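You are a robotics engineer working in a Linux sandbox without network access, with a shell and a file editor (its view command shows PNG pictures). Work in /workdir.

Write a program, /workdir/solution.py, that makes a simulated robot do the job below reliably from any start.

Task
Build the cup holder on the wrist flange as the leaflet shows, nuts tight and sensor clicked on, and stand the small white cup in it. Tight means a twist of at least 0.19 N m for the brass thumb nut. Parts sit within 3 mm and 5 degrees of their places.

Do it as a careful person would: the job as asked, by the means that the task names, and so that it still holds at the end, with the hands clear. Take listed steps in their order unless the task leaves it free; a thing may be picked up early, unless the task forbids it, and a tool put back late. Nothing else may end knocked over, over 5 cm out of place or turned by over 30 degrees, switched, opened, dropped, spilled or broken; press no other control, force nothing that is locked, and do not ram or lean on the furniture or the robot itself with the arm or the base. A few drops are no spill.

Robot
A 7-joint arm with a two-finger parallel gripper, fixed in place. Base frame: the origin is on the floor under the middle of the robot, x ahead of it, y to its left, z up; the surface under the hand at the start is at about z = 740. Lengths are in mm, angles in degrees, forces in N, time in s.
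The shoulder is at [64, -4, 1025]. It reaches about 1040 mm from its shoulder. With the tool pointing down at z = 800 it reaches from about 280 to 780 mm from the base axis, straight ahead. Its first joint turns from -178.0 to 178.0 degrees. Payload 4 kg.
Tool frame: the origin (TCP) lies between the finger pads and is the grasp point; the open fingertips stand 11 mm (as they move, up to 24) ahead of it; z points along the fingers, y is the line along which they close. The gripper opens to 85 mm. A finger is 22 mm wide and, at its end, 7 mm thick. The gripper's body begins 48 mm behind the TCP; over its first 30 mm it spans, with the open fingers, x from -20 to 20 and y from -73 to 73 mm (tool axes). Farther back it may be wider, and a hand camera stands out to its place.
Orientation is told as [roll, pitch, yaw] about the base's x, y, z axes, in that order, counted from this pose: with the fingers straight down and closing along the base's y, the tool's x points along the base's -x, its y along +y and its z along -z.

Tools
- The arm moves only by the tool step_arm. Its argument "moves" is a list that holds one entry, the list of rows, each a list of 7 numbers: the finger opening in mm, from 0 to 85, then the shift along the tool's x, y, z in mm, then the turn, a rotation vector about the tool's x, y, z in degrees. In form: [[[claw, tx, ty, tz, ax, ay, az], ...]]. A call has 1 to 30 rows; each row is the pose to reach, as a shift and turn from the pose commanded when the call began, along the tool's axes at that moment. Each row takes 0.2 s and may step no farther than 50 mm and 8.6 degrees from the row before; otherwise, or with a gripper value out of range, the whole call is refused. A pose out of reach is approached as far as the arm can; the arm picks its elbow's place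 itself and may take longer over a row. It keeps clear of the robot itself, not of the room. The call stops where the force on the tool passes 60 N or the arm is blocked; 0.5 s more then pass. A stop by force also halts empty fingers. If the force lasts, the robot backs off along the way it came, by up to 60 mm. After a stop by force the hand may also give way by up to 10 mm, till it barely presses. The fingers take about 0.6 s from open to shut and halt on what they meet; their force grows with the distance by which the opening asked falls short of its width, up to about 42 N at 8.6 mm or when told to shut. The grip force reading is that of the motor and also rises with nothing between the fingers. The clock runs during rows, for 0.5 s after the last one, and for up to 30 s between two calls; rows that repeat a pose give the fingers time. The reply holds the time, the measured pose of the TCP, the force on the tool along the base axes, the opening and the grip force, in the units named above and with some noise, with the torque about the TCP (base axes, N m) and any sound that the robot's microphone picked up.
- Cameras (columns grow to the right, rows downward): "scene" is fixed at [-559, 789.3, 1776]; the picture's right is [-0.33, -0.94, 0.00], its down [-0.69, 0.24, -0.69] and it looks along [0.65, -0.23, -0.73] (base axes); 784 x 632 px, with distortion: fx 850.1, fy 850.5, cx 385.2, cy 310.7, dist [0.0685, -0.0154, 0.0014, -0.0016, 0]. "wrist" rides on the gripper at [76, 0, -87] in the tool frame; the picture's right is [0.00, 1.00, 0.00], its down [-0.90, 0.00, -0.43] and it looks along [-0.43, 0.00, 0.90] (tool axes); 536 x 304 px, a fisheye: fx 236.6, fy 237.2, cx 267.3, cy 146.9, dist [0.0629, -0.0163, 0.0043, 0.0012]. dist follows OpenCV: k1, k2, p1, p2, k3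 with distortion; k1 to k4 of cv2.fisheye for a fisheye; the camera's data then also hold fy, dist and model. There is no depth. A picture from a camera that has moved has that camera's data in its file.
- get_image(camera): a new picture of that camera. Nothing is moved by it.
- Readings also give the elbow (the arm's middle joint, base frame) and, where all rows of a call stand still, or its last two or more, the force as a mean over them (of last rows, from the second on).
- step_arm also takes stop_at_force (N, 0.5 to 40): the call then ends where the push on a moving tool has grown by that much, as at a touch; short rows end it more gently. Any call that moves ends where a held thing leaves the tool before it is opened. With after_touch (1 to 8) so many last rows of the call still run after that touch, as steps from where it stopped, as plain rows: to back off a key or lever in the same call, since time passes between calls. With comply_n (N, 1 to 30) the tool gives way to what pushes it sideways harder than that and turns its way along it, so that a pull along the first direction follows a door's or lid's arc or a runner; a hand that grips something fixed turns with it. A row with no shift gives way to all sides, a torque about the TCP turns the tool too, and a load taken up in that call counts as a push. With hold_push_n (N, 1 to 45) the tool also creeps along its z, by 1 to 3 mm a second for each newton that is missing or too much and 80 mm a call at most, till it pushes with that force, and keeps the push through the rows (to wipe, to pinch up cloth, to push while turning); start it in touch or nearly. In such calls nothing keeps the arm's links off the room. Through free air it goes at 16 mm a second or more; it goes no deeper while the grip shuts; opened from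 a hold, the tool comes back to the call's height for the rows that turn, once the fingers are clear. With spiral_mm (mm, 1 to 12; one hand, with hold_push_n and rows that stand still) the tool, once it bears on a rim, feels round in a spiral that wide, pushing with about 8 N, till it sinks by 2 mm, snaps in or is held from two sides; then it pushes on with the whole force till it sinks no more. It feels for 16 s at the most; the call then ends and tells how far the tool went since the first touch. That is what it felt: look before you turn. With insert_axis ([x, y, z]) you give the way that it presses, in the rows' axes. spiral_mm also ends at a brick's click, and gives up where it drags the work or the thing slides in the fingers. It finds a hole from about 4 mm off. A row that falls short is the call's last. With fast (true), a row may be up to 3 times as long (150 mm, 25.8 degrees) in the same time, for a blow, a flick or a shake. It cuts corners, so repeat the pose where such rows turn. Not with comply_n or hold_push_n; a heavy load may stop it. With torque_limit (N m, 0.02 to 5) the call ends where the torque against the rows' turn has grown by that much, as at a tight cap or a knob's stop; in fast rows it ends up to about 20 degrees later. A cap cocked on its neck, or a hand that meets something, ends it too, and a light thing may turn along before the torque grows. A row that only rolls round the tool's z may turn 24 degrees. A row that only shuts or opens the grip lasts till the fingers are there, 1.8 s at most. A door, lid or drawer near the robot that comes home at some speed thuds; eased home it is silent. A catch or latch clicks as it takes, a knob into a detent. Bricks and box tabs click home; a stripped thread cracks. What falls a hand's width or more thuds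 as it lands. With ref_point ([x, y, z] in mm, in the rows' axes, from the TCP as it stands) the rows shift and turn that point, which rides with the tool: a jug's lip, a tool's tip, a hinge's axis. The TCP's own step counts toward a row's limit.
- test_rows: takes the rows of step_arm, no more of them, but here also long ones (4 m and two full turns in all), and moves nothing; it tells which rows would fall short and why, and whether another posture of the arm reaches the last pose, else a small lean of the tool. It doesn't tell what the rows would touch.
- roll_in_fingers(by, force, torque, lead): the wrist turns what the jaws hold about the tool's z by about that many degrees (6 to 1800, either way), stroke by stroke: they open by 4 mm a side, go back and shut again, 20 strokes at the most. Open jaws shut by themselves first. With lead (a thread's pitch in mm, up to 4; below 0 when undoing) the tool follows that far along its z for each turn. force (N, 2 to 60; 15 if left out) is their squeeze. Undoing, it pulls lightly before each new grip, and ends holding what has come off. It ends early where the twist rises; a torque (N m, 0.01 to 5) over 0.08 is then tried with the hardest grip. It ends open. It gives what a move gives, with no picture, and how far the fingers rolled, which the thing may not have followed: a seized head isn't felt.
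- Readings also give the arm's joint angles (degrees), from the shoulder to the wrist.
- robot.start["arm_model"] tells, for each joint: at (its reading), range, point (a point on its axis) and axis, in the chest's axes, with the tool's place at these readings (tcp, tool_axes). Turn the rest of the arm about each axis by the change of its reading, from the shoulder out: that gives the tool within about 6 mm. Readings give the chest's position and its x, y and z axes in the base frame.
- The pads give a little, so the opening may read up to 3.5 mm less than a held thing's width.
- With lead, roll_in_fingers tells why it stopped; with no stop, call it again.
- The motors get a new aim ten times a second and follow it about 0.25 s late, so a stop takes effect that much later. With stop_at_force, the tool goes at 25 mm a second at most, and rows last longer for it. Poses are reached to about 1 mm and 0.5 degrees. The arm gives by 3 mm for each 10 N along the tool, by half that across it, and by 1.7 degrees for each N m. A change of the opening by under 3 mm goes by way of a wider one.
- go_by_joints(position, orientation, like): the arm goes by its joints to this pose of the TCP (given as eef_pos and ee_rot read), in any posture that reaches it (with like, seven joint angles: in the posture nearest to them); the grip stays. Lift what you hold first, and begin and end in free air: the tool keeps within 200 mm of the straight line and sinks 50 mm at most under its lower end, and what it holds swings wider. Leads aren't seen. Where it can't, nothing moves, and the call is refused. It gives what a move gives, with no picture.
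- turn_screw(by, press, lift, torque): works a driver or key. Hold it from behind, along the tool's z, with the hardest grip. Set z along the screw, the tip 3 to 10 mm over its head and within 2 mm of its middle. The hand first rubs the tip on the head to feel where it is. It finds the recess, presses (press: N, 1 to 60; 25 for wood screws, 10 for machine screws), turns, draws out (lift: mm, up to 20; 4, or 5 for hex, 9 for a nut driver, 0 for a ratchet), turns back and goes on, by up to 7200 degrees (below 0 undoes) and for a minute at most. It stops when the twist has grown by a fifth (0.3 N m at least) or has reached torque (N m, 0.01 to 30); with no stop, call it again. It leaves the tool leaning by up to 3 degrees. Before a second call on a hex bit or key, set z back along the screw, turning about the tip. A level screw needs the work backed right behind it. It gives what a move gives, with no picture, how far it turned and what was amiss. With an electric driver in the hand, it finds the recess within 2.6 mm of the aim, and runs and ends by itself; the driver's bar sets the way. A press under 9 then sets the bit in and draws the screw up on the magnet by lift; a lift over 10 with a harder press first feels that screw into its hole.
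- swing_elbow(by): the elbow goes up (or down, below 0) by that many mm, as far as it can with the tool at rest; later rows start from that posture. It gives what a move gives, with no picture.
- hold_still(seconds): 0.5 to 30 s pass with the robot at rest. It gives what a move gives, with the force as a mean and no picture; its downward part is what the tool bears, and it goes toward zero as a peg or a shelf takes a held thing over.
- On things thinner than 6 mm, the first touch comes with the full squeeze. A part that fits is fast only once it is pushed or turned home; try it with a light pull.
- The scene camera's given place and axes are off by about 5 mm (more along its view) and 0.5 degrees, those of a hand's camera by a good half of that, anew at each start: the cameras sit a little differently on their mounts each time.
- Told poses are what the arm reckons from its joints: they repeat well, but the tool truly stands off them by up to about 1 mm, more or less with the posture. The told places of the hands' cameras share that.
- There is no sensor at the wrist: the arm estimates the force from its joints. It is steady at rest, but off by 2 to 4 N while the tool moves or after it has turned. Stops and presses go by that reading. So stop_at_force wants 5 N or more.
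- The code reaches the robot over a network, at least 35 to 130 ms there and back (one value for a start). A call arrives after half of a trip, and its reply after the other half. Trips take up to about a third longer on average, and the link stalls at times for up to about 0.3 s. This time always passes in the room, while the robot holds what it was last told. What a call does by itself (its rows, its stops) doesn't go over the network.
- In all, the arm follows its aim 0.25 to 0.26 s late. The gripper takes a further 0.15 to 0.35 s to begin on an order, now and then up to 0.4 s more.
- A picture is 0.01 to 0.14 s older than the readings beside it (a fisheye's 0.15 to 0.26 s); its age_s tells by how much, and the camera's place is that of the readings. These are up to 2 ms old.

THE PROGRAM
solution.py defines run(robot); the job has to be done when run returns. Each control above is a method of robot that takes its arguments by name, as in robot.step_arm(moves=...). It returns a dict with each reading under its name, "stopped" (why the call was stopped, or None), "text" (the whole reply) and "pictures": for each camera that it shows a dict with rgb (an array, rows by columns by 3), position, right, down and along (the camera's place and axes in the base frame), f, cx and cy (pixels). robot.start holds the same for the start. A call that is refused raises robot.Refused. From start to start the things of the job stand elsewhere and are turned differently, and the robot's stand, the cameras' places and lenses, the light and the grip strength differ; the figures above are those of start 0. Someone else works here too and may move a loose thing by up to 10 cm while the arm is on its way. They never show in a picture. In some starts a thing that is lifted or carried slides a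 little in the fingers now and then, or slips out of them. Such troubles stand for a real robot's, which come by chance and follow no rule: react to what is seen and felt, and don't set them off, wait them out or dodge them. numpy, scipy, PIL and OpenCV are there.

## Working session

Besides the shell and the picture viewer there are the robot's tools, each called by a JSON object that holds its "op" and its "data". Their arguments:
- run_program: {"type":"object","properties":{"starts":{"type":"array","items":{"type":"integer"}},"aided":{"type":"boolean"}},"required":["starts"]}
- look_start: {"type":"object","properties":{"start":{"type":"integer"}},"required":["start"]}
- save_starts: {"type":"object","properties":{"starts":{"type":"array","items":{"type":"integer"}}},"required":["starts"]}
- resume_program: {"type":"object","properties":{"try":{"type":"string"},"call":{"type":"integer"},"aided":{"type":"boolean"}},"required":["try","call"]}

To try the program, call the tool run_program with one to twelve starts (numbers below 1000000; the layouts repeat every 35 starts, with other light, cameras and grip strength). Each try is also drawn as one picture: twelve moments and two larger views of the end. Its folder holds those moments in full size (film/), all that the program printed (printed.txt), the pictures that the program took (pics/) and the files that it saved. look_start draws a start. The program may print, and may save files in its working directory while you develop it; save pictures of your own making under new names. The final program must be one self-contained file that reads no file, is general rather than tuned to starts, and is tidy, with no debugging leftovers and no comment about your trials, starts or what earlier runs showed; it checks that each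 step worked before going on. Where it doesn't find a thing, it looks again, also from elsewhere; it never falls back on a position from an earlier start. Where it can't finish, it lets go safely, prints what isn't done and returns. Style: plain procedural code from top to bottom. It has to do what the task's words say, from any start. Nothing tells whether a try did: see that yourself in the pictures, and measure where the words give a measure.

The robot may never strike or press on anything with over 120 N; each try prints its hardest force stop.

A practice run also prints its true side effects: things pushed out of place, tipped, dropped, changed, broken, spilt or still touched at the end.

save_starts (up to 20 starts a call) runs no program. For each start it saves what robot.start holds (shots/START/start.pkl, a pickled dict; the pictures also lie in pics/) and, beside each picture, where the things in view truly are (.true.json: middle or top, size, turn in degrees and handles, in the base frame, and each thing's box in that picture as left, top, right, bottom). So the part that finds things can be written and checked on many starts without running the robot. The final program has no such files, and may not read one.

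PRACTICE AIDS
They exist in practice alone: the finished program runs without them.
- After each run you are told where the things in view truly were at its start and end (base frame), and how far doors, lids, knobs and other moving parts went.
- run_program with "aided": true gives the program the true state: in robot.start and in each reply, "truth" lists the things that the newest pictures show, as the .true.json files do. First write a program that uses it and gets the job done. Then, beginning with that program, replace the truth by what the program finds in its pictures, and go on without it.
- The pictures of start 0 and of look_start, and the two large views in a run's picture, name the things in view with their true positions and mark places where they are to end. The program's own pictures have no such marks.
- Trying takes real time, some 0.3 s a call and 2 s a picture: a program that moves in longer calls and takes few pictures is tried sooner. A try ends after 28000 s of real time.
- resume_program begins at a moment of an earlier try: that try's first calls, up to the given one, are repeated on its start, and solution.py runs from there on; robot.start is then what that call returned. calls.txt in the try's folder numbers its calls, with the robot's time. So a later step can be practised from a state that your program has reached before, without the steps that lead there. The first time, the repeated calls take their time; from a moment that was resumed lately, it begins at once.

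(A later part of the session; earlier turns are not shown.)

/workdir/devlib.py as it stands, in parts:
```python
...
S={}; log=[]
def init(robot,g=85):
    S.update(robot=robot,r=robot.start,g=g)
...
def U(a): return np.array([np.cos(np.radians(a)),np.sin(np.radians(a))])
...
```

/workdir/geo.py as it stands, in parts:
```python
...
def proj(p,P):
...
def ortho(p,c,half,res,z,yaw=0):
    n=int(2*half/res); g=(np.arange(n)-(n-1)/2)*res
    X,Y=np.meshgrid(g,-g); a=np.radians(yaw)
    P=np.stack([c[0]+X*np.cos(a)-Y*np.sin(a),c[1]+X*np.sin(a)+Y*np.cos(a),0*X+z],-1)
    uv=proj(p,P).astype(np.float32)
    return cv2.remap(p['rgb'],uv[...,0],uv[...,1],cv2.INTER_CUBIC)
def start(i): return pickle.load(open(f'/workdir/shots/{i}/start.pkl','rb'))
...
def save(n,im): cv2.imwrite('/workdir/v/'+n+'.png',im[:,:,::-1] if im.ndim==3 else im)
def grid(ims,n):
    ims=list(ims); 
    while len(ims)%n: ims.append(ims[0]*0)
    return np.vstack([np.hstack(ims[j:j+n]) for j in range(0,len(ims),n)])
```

View /workdir/v/small.png

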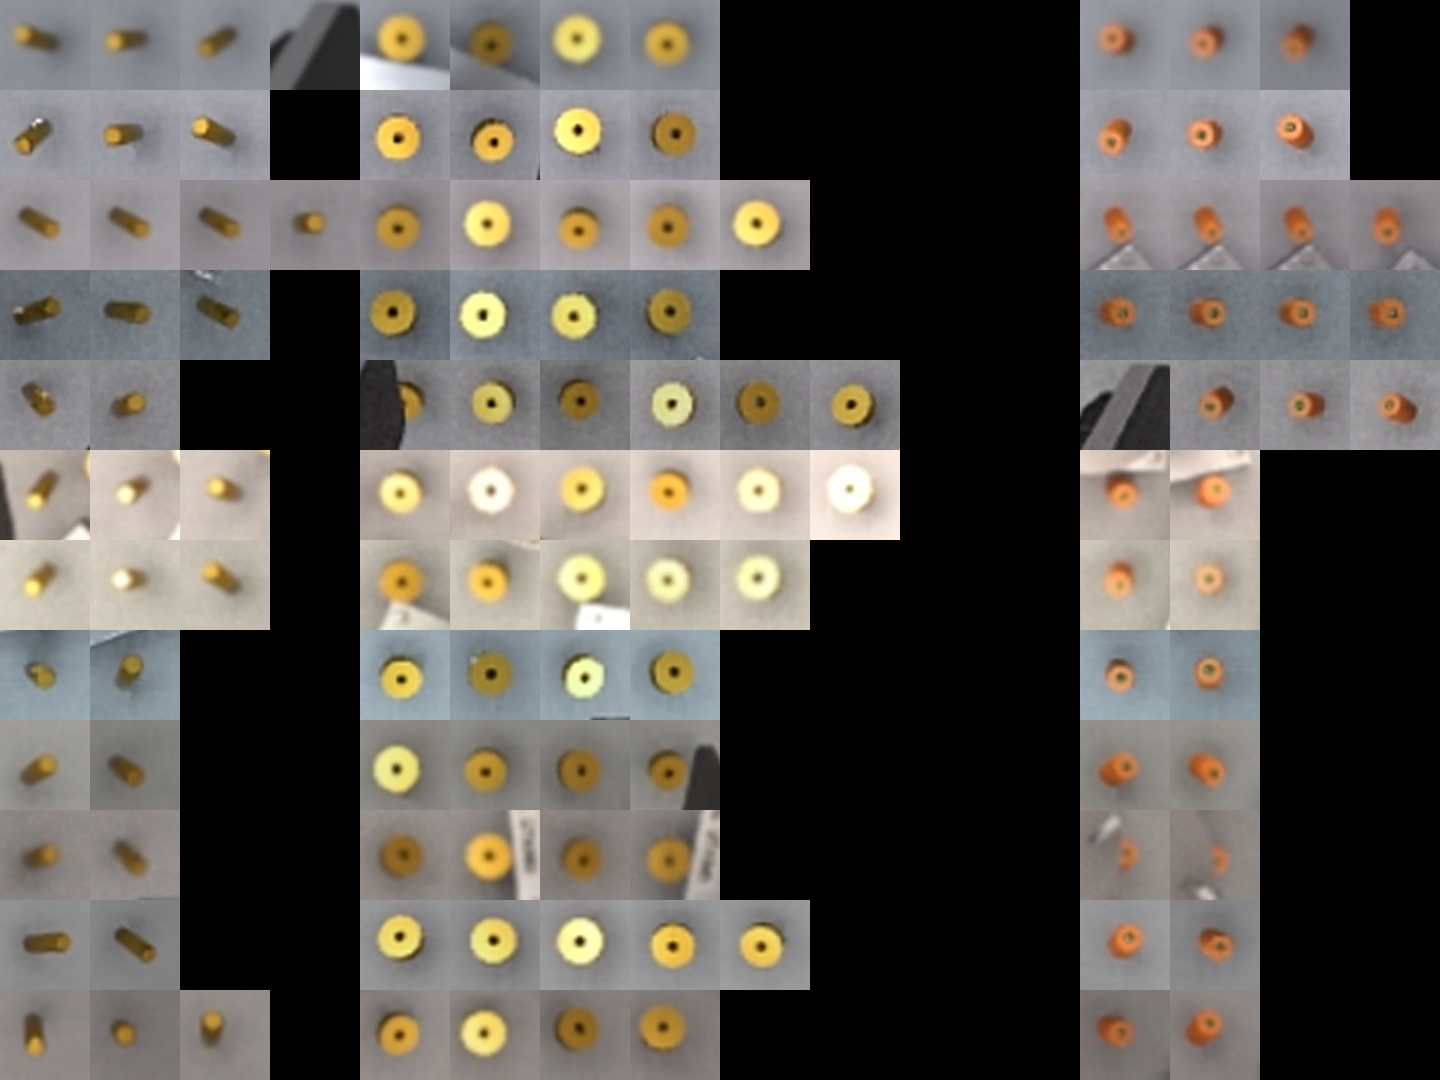

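```bash
cd /workdir; cat > body.py <<'E'
def run(robot):
    init(robot); f=open('out.txt','w')
    import builtins
    def P(*a): builtins.print(*a,file=f,flush=True)
    def brief(tag,r): S['r']=r; P(tag,r['time_s'],r['eef_pos'],r['ee_rot'],[round(j) for j in r['joint angles']],r['wrist_force'],r['stopped'])
    sh=np.array([64,-4.])
    def jt(d,az,z,rel,tilt=0,like=True):
        p=[*(sh+d*U(az)),z]; yaw=(az+rel+180)%360-180
        try:
            r=robot.go_by_joints(position=[float(x) for x in p],orientation=[0,tilt,float(yaw)],like=[az,30,0,70,0,80,180+rel]); brief(f'J {np.round(p,1)} {yaw}',r)
        except robot.Refused as e: P('refused',d,az,z,rel,e)
    def rows(R,**k):
        r=robot.step_arm(moves=[[[85.,*map(float,x)] for x in R]],**k); brief('  rows %s'%(R[-1],),r); return r
    t=time.time()
    jt(500,50,1060,-90); P(S['r']['text'])
    for mv in ([[85,0,0,50,0,0,0]],[[85,0,400,0,0,0,0],[85,0,0,0,0,0,0]],[[85,0,0,0,0,0,170]],[[85,0,0,0,0,0,-170]]):
        r=robot.test_rows(moves=[mv]); P(mv,{k:v for k,v in r.items() if k!='pictures'})
    P('wall',time.time()-t)
    for az in (80,100,110,120):
        jt(500,az,1040,-90)
    jt(700,107,900,-180,15); jt(740,107,800,-180,25); jt(350,100,900,-180); jt(260,5,900,-180); jt(260,50,850,-180)
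    jt(450,90,950,-180)
    for rel in (-180,-20,-340):
        jt(550,90,950,rel)
        for k in range(2): rows([[0,0,20,0,0,0],[0,0,40,0,0,0]],stop_at_force=6)
        rows([[0,0,-40,0,0,0]])
        for k in range(3): rows([[.5,0,0,0,0,0]])
        for k in range(3): rows([[0,.5,0,0,0,0]])
        rows([[-1.5,-1.5,0,0,0,0]])
        rows([[0,0,20,0,0,0],[0,0,40,0,0,0]],stop_at_force=6)
    P('wall',time.time()-t)
E
cat devlib.py body.py > solution.py
```

```text
(no output)
```

{"op": "run_program", "data": {"starts": [38]}}

```text
start 38: the program ran to its end; ended at 95 s after 51 calls; force stops 0; side effects: none; picture: runs/012_start38/film.png
truly, at the start (base frame, mm): brass centring pin middle [-9.0, 636.0, 760.0], turned 20.0 degrees; black spacer plate middle [-142.0, 711.0, 746.0], turned 119.0 degrees; beige ring arm middle [83.0, 743.0, 750.0], turned 103.0 degrees; blue ring liner middle [155.0, 402.0, 752.0], turned 130.0 degrees; small white vanilla cup middle [353.0, 607.0, 781.0], turned 66.0 degrees; brass thumb nut middle [358.0, 406.0, 747.0], turned -9.0 degrees; brass thumb nut middle [476.0, 213.0, 747.0], turned 70.0 degrees; orange cup sensor middle [137.0, 525.0, 751.0], turned -98.0 degrees; steel pin block middle [14.0, 537.0, 748.0], turned -45.0 degrees
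truly, at the end (base frame, mm): brass centring pin middle [-9.0, 636.0, 760.0], turned 20.0 degrees; black spacer plate middle [-142.0, 711.0, 746.0], turned 119.0 degrees; beige ring arm middle [83.0, 743.0, 750.0], turned 103.0 degrees; blue ring liner middle [155.0, 402.0, 752.0], turned 130.0 degrees; small white vanilla cup middle [353.0, 607.0, 781.0], turned 66.0 degrees; brass thumb nut middle [358.0, 406.0, 747.0], turned -9.0 degrees; brass thumb nut middle [476.0, 213.0, 747.0], turned 70.0 degrees; orange cup sensor middle [137.0, 525.0, 751.0], turned -98.0 degrees; steel pin block middle [14.0, 537.0, 748.0], turned -45.0 degrees
```

```bash
cd /workdir; cat runs/012*/out.txt
```

```text
J [ 385.4  379.  1060. ] -40 3.8 [385.5, 378.8, 1060.0] [0.0, 0.3, -39.9] [48, 26, -2, 69, 0, 84, 90] [-1.2, -0.1, 1.1] None
time_s: 3.8
eef_pos: [385.5, 378.8, 1060.0]
ee_rot: [0.0, 0.3, -39.9]
wrist_force: [-1.2, -0.1, 1.1]
wrist_torque: [-0.02, -0.2, -0.07]
width: 85.2
gripper_force: 0.1
joint angles: [47.9, 26.5, -1.9, 69.4, 0.5, 84.2, 90.5]
elbow: [190.1, 135.0, 1402.0]
chest position: [-0.0, 0.0, 1024.8]
chest axes: [[1.0, -0.0001, 0.0], [0.0001, 1.0, 0.0], [0.0, 0.0, 1.0]]
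[[85, 0, 0, 50, 0, 0, 0]] {'stopped': None, 'text': 'every row is in reach', 'every row is in reach': ''}
[[85, 0, 400, 0, 0, 0, 0], [85, 0, 0, 0, 0, 0, 0]] {'stopped': None, 'text': 'would fall short: row 1, 2 (row 1: joint 4, 6 at its end (1 is at the shoulder); short by 250.0 mm and 0.0 degrees; another posture of the arm reaches the last pose)', 'would fall short': 'row 1, 2 (row 1: joint 4, 6 at its end (1 is at the shoulder); short by 250.0 mm and 0.0 degrees; another posture of the arm reaches the last pose)'}
[[85, 0, 0, 0, 0, 0, 170]] {'stopped': None, 'text': 'every row is in reach', 'every row is in reach': ''}
[[85, 0, 0, 0, 0, 0, -170]] {'stopped': None, 'text': 'would fall short: row 1 (row 1: joint 6, 7 at its end (1 is at the shoulder); short by 1.0 mm and 38.0 degrees; another posture of the arm reaches the last pose)', 'would fall short': 'row 1 (row 1: joint 6, 7 at its end (1 is at the shoulder); short by 1.0 mm and 38.0 degrees; another posture of the arm reaches the last pose)'}
wall 3.175468683242798
J [ 150.8  488.4 1040. ] -10 6.1 [150.6, 488.6, 1039.5] [-0.1, -0.2, -9.9] [78, 27, -3, 73, 2, 81, 89] [-1.5, 0.5, -0.6] None
refused 500 100 1040 -90 it found no way there; nothing moved
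refused 500 110 1040 -90 it found no way there; nothing moved
refused 500 120 1040 -90 it found no way there; nothing moved
J [-140.7  665.4  900. ] -73 12.0 [-140.7, 665.7, 899.7] [-0.1, 14.8, -72.8] [100, 50, -14, 59, 13, 57, -7] [-1.6, -0.5, 1.3] None
J [-152.4  703.7  800. ] -73 15.7 [-152.6, 704.0, 800.1] [-0.1, 24.8, -73.1] [122, 58, 31, 70, -45, 37, 30] [-3.1, -0.1, 0.5] None
J [  3.2 340.7 900. ] -80 19.3 [3.4, 340.4, 900.6] [-0.2, 0.2, -80.0] [77, 19, -28, 117, 12, 47, -12] [-2.7, -0.5, 1.5] None
J [323.   18.7 900. ] -175 24.4 [323.0, 18.9, 900.0] [0.2, 0.2, -174.9] [-22, 9, -28, 130, 6, 42, -6] [-2.8, -1.2, 2.0] None
J [231.1 195.2 850. ] -130 26.7 [231.1, 195.4, 850.1] [0.1, -0.1, -130.0] [13, 20, -44, 135, 26, 33, -27] [-1.6, -1.2, 2.2] None
J [ 64. 446. 950.] -90 30.5 [63.4, 446.0, 950.0] [0.2, -0.1, -90.2] [81, 25, -13, 94, 6, 62, -6] [-2.6, -0.9, 1.8] None
J [ 64. 546. 950.] -90 32.2 [63.8, 546.1, 950.0] [-0.3, -0.2, -90.2] [84, 37, -10, 72, 6, 71, -4] [-1.6, -1.3, 1.1] None
  rows [0, 0, 40, 0, 0, 0] 34.4 [64.4, 545.5, 910.1] [-0.3, -0.1, -90.2] [84, 39, -10, 76, 7, 65, -4] [-0.7, 0.6, 0.2] None
  rows [0, 0, 40, 0, 0, 0] 36.5 [63.7, 546.0, 870.1] [0.1, 0.0, -90.2] [85, 42, -8, 80, 6, 59, -5] [0.0, 0.0, 0.2] None
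  rows [0, 0, -40, 0, 0, 0] 37.3 [64.0, 546.1, 910.3] [0.1, 0.2, -90.2] [85, 39, -9, 77, 6, 65, -4] [-0.3, 0.1, 0.8] None
  rows [0.5, 0, 0, 0, 0, 0] 38.0 [63.6, 546.0, 909.6] [0.1, 0.1, -90.2] [85, 39, -9, 77, 6, 65, -4] [0.1, -0.6, -0.9] None
  rows [0.5, 0, 0, 0, 0, 0] 38.8 [63.9, 546.7, 909.5] [0.1, 0.0, -90.2] [85, 39, -9, 76, 6, 65, -4] [-0.7, -0.3, -0.3] None
  rows [0.5, 0, 0, 0, 0, 0] 39.6 [63.8, 546.8, 910.0] [0.1, 0.1, -90.2] [85, 39, -9, 76, 6, 65, -4] [-0.5, -0.3, 0.0] None
  rows [0, 0.5, 0, 0, 0, 0] 40.3 [65.0, 547.3, 909.9] [0.1, 0.1, -90.2] [84, 39, -9, 76, 6, 65, -4] [0.0, -0.8, 0.2] None
  rows [0, 0.5, 0, 0, 0, 0] 41.1 [64.8, 547.3, 909.8] [0.1, 0.1, -90.2] [84, 39, -9, 76, 6, 65, -4] [-0.4, -0.7, 0.6] None
  rows [0, 0.5, 0, 0, 0, 0] 41.9 [65.8, 547.5, 910.0] [0.1, 0.1, -90.2] [84, 39, -9, 76, 6, 65, -4] [0.1, -0.6, 0.5] None
  rows [-1.5, -1.5, 0, 0, 0, 0] 42.6 [63.9, 545.9, 910.0] [0.1, 0.1, -90.2] [85, 39, -9, 77, 6, 65, -4] [0.3, -0.5, -0.2] None
  rows [0, 0, 40, 0, 0, 0] 44.8 [63.8, 546.2, 869.8] [0.1, 0.1, -90.2] [85, 42, -9, 80, 7, 59, -5] [0.4, -0.3, 0.5] None
J [ 64. 546. 950.] 70 53.5 [64.0, 546.0, 950.0] [0.2, 0.0, 70.0] [84, 37, -11, 73, 7, 71, 156] [2.7, 2.4, -4.0] None
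  rows [0, 0, 40, 0, 0, 0] 55.7 [63.7, 546.1, 909.4] [0.2, 0.0, 70.0] [83, 39, -11, 77, 8, 65, 155] [0.1, 0.9, 1.2] None
  rows [0, 0, 40, 0, 0, 0] 57.9 [64.2, 545.9, 870.2] [0.2, 0.0, 69.9] [83, 42, -11, 80, 8, 59, 154] [-1.2, -0.8, 0.8] None
  rows [0, 0, -40, 0, 0, 0] 58.6 [63.8, 545.6, 910.1] [0.2, 0.0, 70.0] [83, 39, -11, 77, 7, 65, 155] [0.0, -0.3, -1.0] None
  rows [0.5, 0, 0, 0, 0, 0] 59.4 [64.2, 545.9, 910.2] [0.2, 0.0, 70.0] [83, 39, -11, 77, 7, 65, 155] [0.2, 0.6, 0.0] None
  rows [0.5, 0, 0, 0, 0, 0] 60.1 [63.7, 545.1, 910.2] [0.2, -0.1, 70.0] [83, 39, -11, 77, 7, 65, 155] [0.7, -0.2, 0.1] None
  rows [0.5, 0, 0, 0, 0, 0] 60.9 [63.8, 545.0, 909.7] [0.2, 0.0, 70.0] [83, 39, -11, 77, 7, 65, 155] [0.4, -0.4, -1.0] None
  rows [0, 0.5, 0, 0, 0, 0] 61.7 [62.8, 544.9, 909.7] [0.2, 0.0, 70.0] [84, 39, -11, 77, 7, 65, 155] [-0.4, 0.3, -0.2] None
  rows [0, 0.5, 0, 0, 0, 0] 62.4 [62.9, 544.9, 909.8] [0.2, 0.0, 70.0] [84, 39, -11, 77, 7, 65, 155] [-0.7, 0.1, -0.5] None
  rows [0, 0.5, 0, 0, 0, 0] 63.2 [61.6, 545.1, 909.7] [0.2, 0.0, 70.0] [84, 39, -11, 77, 7, 65, 155] [0.7, -0.1, 0.5] None
  rows [-1.5, -1.5, 0, 0, 0, 0] 64.0 [64.1, 546.0, 909.7] [0.2, 0.0, 70.0] [83, 39, -11, 77, 7, 65, 155] [-0.9, -0.8, 1.1] None
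  rows [0, 0, 40, 0, 0, 0] 66.1 [64.4, 546.3, 869.9] [0.2, 0.0, 69.9] [83, 42, -11, 80, 8, 59, 154] [0.0, 0.8, -0.7] None
J [ 64. 546. 950.] 110 82.4 [63.5, 545.9, 950.6] [-0.1, 0.1, 110.3] [94, 36, 8, 73, -5, 71, -156] [-2.0, -2.5, 2.2] None
  rows [0, 0, 40, 0, 0, 0] 84.6 [63.4, 546.2, 909.9] [0.0, 0.2, 110.3] [94, 39, 8, 77, -5, 65, -155] [0.2, 0.2, 1.1] None
  rows [0, 0, 40, 0, 0, 0] 86.8 [63.7, 545.5, 869.2] [0.0, 0.2, 110.3] [94, 41, 7, 80, -6, 59, -155] [-0.9, 0.0, -0.3] None
  rows [0, 0, -40, 0, 0, 0] 87.5 [63.7, 545.4, 909.8] [-0.1, 0.1, 110.3] [94, 38, 8, 77, -5, 65, -155] [-0.6, -0.1, -0.9] None
  rows [0.5, 0, 0, 0, 0, 0] 88.3 [64.2, 545.1, 909.6] [0.0, 0.1, 110.3] [94, 38, 8, 77, -5, 65, -155] [-1.0, 0.2, -2.2] None
  rows [0.5, 0, 0, 0, 0, 0] 89.0 [64.1, 545.1, 909.7] [0.0, 0.1, 110.3] [94, 38, 8, 77, -5, 65, -155] [-1.4, 0.5, -2.1] None
  rows [0.5, 0, 0, 0, 0, 0] 89.9 [64.2, 545.1, 909.7] [0.0, 0.2, 110.3] [94, 38, 8, 77, -5, 65, -155] [-1.5, 0.2, -1.9] None
  rows [0, 0.5, 0, 0, 0, 0] 90.7 [64.1, 545.1, 909.7] [0.0, 0.2, 110.3] [94, 38, 8, 77, -5, 65, -155] [-1.3, 0.5, -1.7] None
  rows [0, 0.5, 0, 0, 0, 0] 91.5 [63.7, 543.9, 909.9] [-0.1, 0.1, 110.3] [94, 38, 8, 77, -5, 65, -155] [-1.4, 0.3, -1.1] None
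  rows [0, 0.5, 0, 0, 0, 0] 92.2 [63.8, 543.9, 909.9] [0.0, 0.1, 110.3] [94, 38, 8, 77, -5, 65, -155] [-0.6, -0.1, -1.0] None
  rows [-1.5, -1.5, 0, 0, 0, 0] 93.0 [63.8, 546.0, 909.9] [0.0, 0.2, 110.3] [94, 39, 8, 77, -5, 65, -155] [-0.9, -0.7, -0.2] None
  rows [0, 0, 40, 0, 0, 0] 95.2 [64.1, 546.0, 869.4] [0.0, 0.2, 110.3] [94, 41, 8, 80, -6, 59, -155] [1.1, 0.9, 0.9] None
wall 60.15271186828613
```

```bash
cd /workdir; cat > t7.py <<'E'
from geo import *
ST=(36,37,38,43,44,47,49,54,57,63,65,66)
import collections
for s in ST:
    L=pickle.load(open(f'runs/011_start{s}/log.pkl','rb'))
    sc=start(s%35)['pictures']['scene']; c=sc['position']+sc['along']*(740-sc['position'][2])/sc['along'][2]
    Ts=[]
    for l in L[2:7]:
        o=ortho(l[3],c[:2],200,4,740).reshape(-1,3); o=o[o.sum(1)>150]
        Ts.append(o)
    T=np.median(np.vstack(Ts),0)
    out=collections.defaultdict(list)
    for l in L:
        p=l[3]; I=cv2.GaussianBlur(p['rgb'].astype(np.float32),(0,0),.7)/T
        for t in l[4]:
            nm=t['name'].split()[-1]; P=np.array(t['centre'])
            if nm=='arm': P=P-np.r_[55*np.cos(np.radians(t['yaw'])),55*np.sin(np.radians(t['yaw'])),0]+np.r_[-15*np.sin(np.radians(t['yaw'])),15*np.cos(np.radians(t['yaw'])),0]
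            if nm=='plate': P=P+np.r_[16*np.cos(np.radians(t['yaw'])),16*np.sin(np.radians(t['yaw'])),5]
            if nm=='cup': P=P+[0,0,25]
            uv=proj(p,P)
            if not(20<uv[1]<180 and 60<uv[0]<476): continue
            k={'pin':6,'nut':7,'sensor':6,'liner':16}.get(nm,2)
            w=I[int(uv[1])-k:int(uv[1])+k+1,int(uv[0])-k:int(uv[0])+k+1].reshape(-1,3)
            if k>2:
                d=np.abs(w[:,0]-w[:,2])/(w[:,0]+w[:,2]); w=w[d>=np.percentile(d,80)]
            r,g,b=w.mean(0); out[nm].append(((r+g+b)/3,(r-b)/(r+b),(r-g)/(r-b)))
    print(s,T.astype(int),' '.join('%s l%.1f-%.1f w%.2f-%.2f h%.2f-%.2f|'%(k[:3],*np.c_[np.min(v,0),np.max(v,0)].ravel()) if k in('pin','nut','sensor') else '%s l%.1f w%.2f h%.2f|'%(k[:3],*np.median(v,0)) for k,v in sorted(out.items()) if k not in('leaflet','block')))
E
python t7.py
```

```text
36 [141 144 149] arm l1.3 w0.15 h0.40| cup l1.3 w0.15 h0.35| lin l0.5 w-0.40 h0.43| nut l0.5-1.2 w0.42-0.60 h0.19-0.34| pin l0.6-0.6 w0.39-0.41 h0.34-0.35| pla l0.5 w-0.01 h-0.35| sen l0.8-0.8 w0.42-0.42 h0.62-0.62|
37 [160 160 168] arm l1.3 w0.16 h0.38| cup l1.2 w0.13 h0.32| lin l0.6 w-0.39 h0.44| nut l0.6-1.1 w0.44-0.58 h0.17-0.33| pin l0.5-0.5 w0.45-0.48 h0.32-0.33| pla l0.4 w-0.01 h-0.63| sen l0.7-0.8 w0.41-0.51 h0.57-0.62|
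38 [150 146 149] arm l1.3 w0.16 h0.37| cup l1.4 w0.13 h0.29| lin l0.5 w-0.40 h0.43| nut l0.7-1.2 w0.42-0.57 h0.18-0.33| pin l0.5-0.7 w0.43-0.46 h0.32-0.35| pla l0.6 w-0.01 h-0.77| sen l0.7-0.9 w0.36-0.55 h0.56-0.60|
43 [106 112 118] arm l1.4 w0.17 h0.38| cup l1.6 w0.15 h0.32| lin l0.5 w-0.43 h0.44| nut l0.9-1.6 w0.30-0.59 h0.14-0.33| pin l0.5-0.6 w0.52-0.56 h0.33-0.33| sen l0.8-0.9 w0.54-0.58 h0.59-0.62|
44 [140 139 141] arm l1.2 w0.15 h0.36| cup l1.2 w0.13 h0.30| lin l0.5 w-0.42 h0.43| nut l0.6-1.2 w0.25-0.60 h0.06-0.34| pin l0.5-0.7 w0.47-0.48 h0.32-0.35| pla l0.6 w0.00 h-4.35| sen l0.7-0.7 w0.45-0.53 h0.60-0.62|
47 [209 196 187] arm l1.1 w0.09 h0.09| cup l1.2 w0.03 h-5.28| lin l0.6 w-0.40 h0.45| nut l0.9-1.1 w0.02-0.37 h-0.13-0.13| pin l0.7-0.7 w0.20-0.30 h0.23-0.30| pla l0.6 w0.01 h1.01| sen l0.6-0.8 w0.40-0.43 h0.53-0.55|
49 [189 183 170] arm l1.2 w0.13 h0.27| cup l1.2 w0.10 h0.14| lin l0.5 w-0.42 h0.45| nut l0.7-1.1 w0.12-0.59 h-0.04-0.31| pin l0.7-0.8 w0.18-0.42 h0.23-0.37| pla l0.5 w-0.00 h-3.70| sen l0.8-0.9 w0.24-0.39 h0.47-0.58|
54 [156 171 179] arm l1.2 w0.16 h0.39| cup l1.2 w0.14 h0.32| lin l0.5 w-0.40 h0.45| nut l0.6-0.9 w0.29-0.60 h0.16-0.31| pin l0.6-0.7 w0.44-0.48 h0.32-0.33| pla l0.5 w-0.01 h-0.04| sen l0.8-0.8 w0.41-0.43 h0.56-0.58|
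57 [140 138 133] arm l1.3 w0.15 h0.37| cup l1.3 w0.14 h0.32| lin l0.4 w-0.46 h0.44| nut l0.6-1.2 w0.31-0.60 h0.08-0.34| pin l0.5-0.7 w0.46-0.47 h0.32-0.33| pla l0.5 w-0.00 h-1.92| sen l0.7-0.8 w0.57-0.58 h0.58-0.59|
63 [144 138 134] arm l1.1 w0.16 h0.37| cup l1.2 w0.15 h0.34| lin l0.6 w-0.38 h0.44| nut l0.6-1.0 w0.56-0.61 h0.29-0.34| pin l0.6-0.6 w0.39-0.42 h0.34-0.36| pla l0.5 w-0.01 h-0.84| sen l0.9-0.9 w0.27-0.33 h0.61-0.63|
65 [148 148 149] arm l1.2 w0.16 h0.39| cup l1.3 w0.14 h0.32| lin l0.5 w-0.45 h0.44| nut l1.0-1.3 w0.25-0.56 h0.08-0.28| pin l0.5-0.5 w0.53-0.53 h0.33-0.33| pla l0.5 w-0.00 h1.07| sen l0.7-0.9 w0.51-0.52 h0.59-0.59|
66 [134 127 123] arm l1.3 w0.16 h0.37| cup l1.3 w0.13 h0.28| lin l0.4 w-0.51 h0.44| nut l0.6-1.3 w0.38-0.61 h0.14-0.32| pin l0.8-0.8 w0.42-0.45 h0.31-0.31| pla l0.4 w-0.01 h-0.64| res l1.1 w-0.01 h3.22| rod l1.0 w-0.02 h4.02| sen l0.7-0.8 w0.52-0.55 h0.58-0.59|
```

```bash
cd /workdir; cat > t8.py <<'E'
from geo import *
import collections
seen=collections.defaultdict(list)
for s in (36,37,38,43,44,47,49,54,57,63,65,66):
    L=pickle.load(open(f'runs/011_start{s}/log.pkl','rb'))
    d={}
    for l in L:
        for t in l[4]: d[t['name']]=t
    for k,t in d.items():
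        if k.split()[-1] not in('pin','plate','arm','liner','cup','nut','sensor','block') or 'oth' in k or 'nei' in k: seen[k].append((s,t['centre'],t['size'],t['yaw']))
for k,v in seen.items(): print(k,v if 'leaf' in k else v[:3])
L=pickle.load(open(f'runs/011_start66/log.pkl','rb'))
M=pickle.load(open(f'runs/011_start47/log.pkl','rb'))
save('sw',grid([l[3]['rgb'] for l in L[1::2][:3]+L[6:9]+M[2:8]],3))
E
python t8.py
```

```text
leaflet [(36, [590.0, 554.0, 873.0], [420.0, 193.0, 265.0], -43.0), (37, [583.0, 656.0, 873.0], [420.0, 193.0, 265.0], -51.0), (38, [542.0, 674.0, 873.0], [420.0, 193.0, 265.0], -44.0), (43, [799.0, 24.0, 873.0], [420.0, 193.0, 265.0], -94.0), (44, [507.0, 644.0, 873.0], [420.0, 193.0, 265.0], -47.0), (47, [572.0, 673.0, 873.0], [420.0, 193.0, 265.0], -38.0), (49, [557.0, 678.0, 873.0], [420.0, 193.0, 265.0], -36.0), (54, [700.0, 559.0, 873.0], [420.0, 193.0, 265.0], -39.0), (57, [450.0, 732.0, 873.0], [420.0, 193.0, 265.0], -53.0), (65, [636.0, 636.0, 873.0], [420.0, 193.0, 265.0], -45.0)]
steel pivot rod [(66, [-139.0, 754.0, 760.0], [202.0, 16.0, 16.0], -45.0)]
green rod rest [(66, [-145.0, 760.0, 750.0], [150.0, 40.0, 21.0], -45.0)]
```

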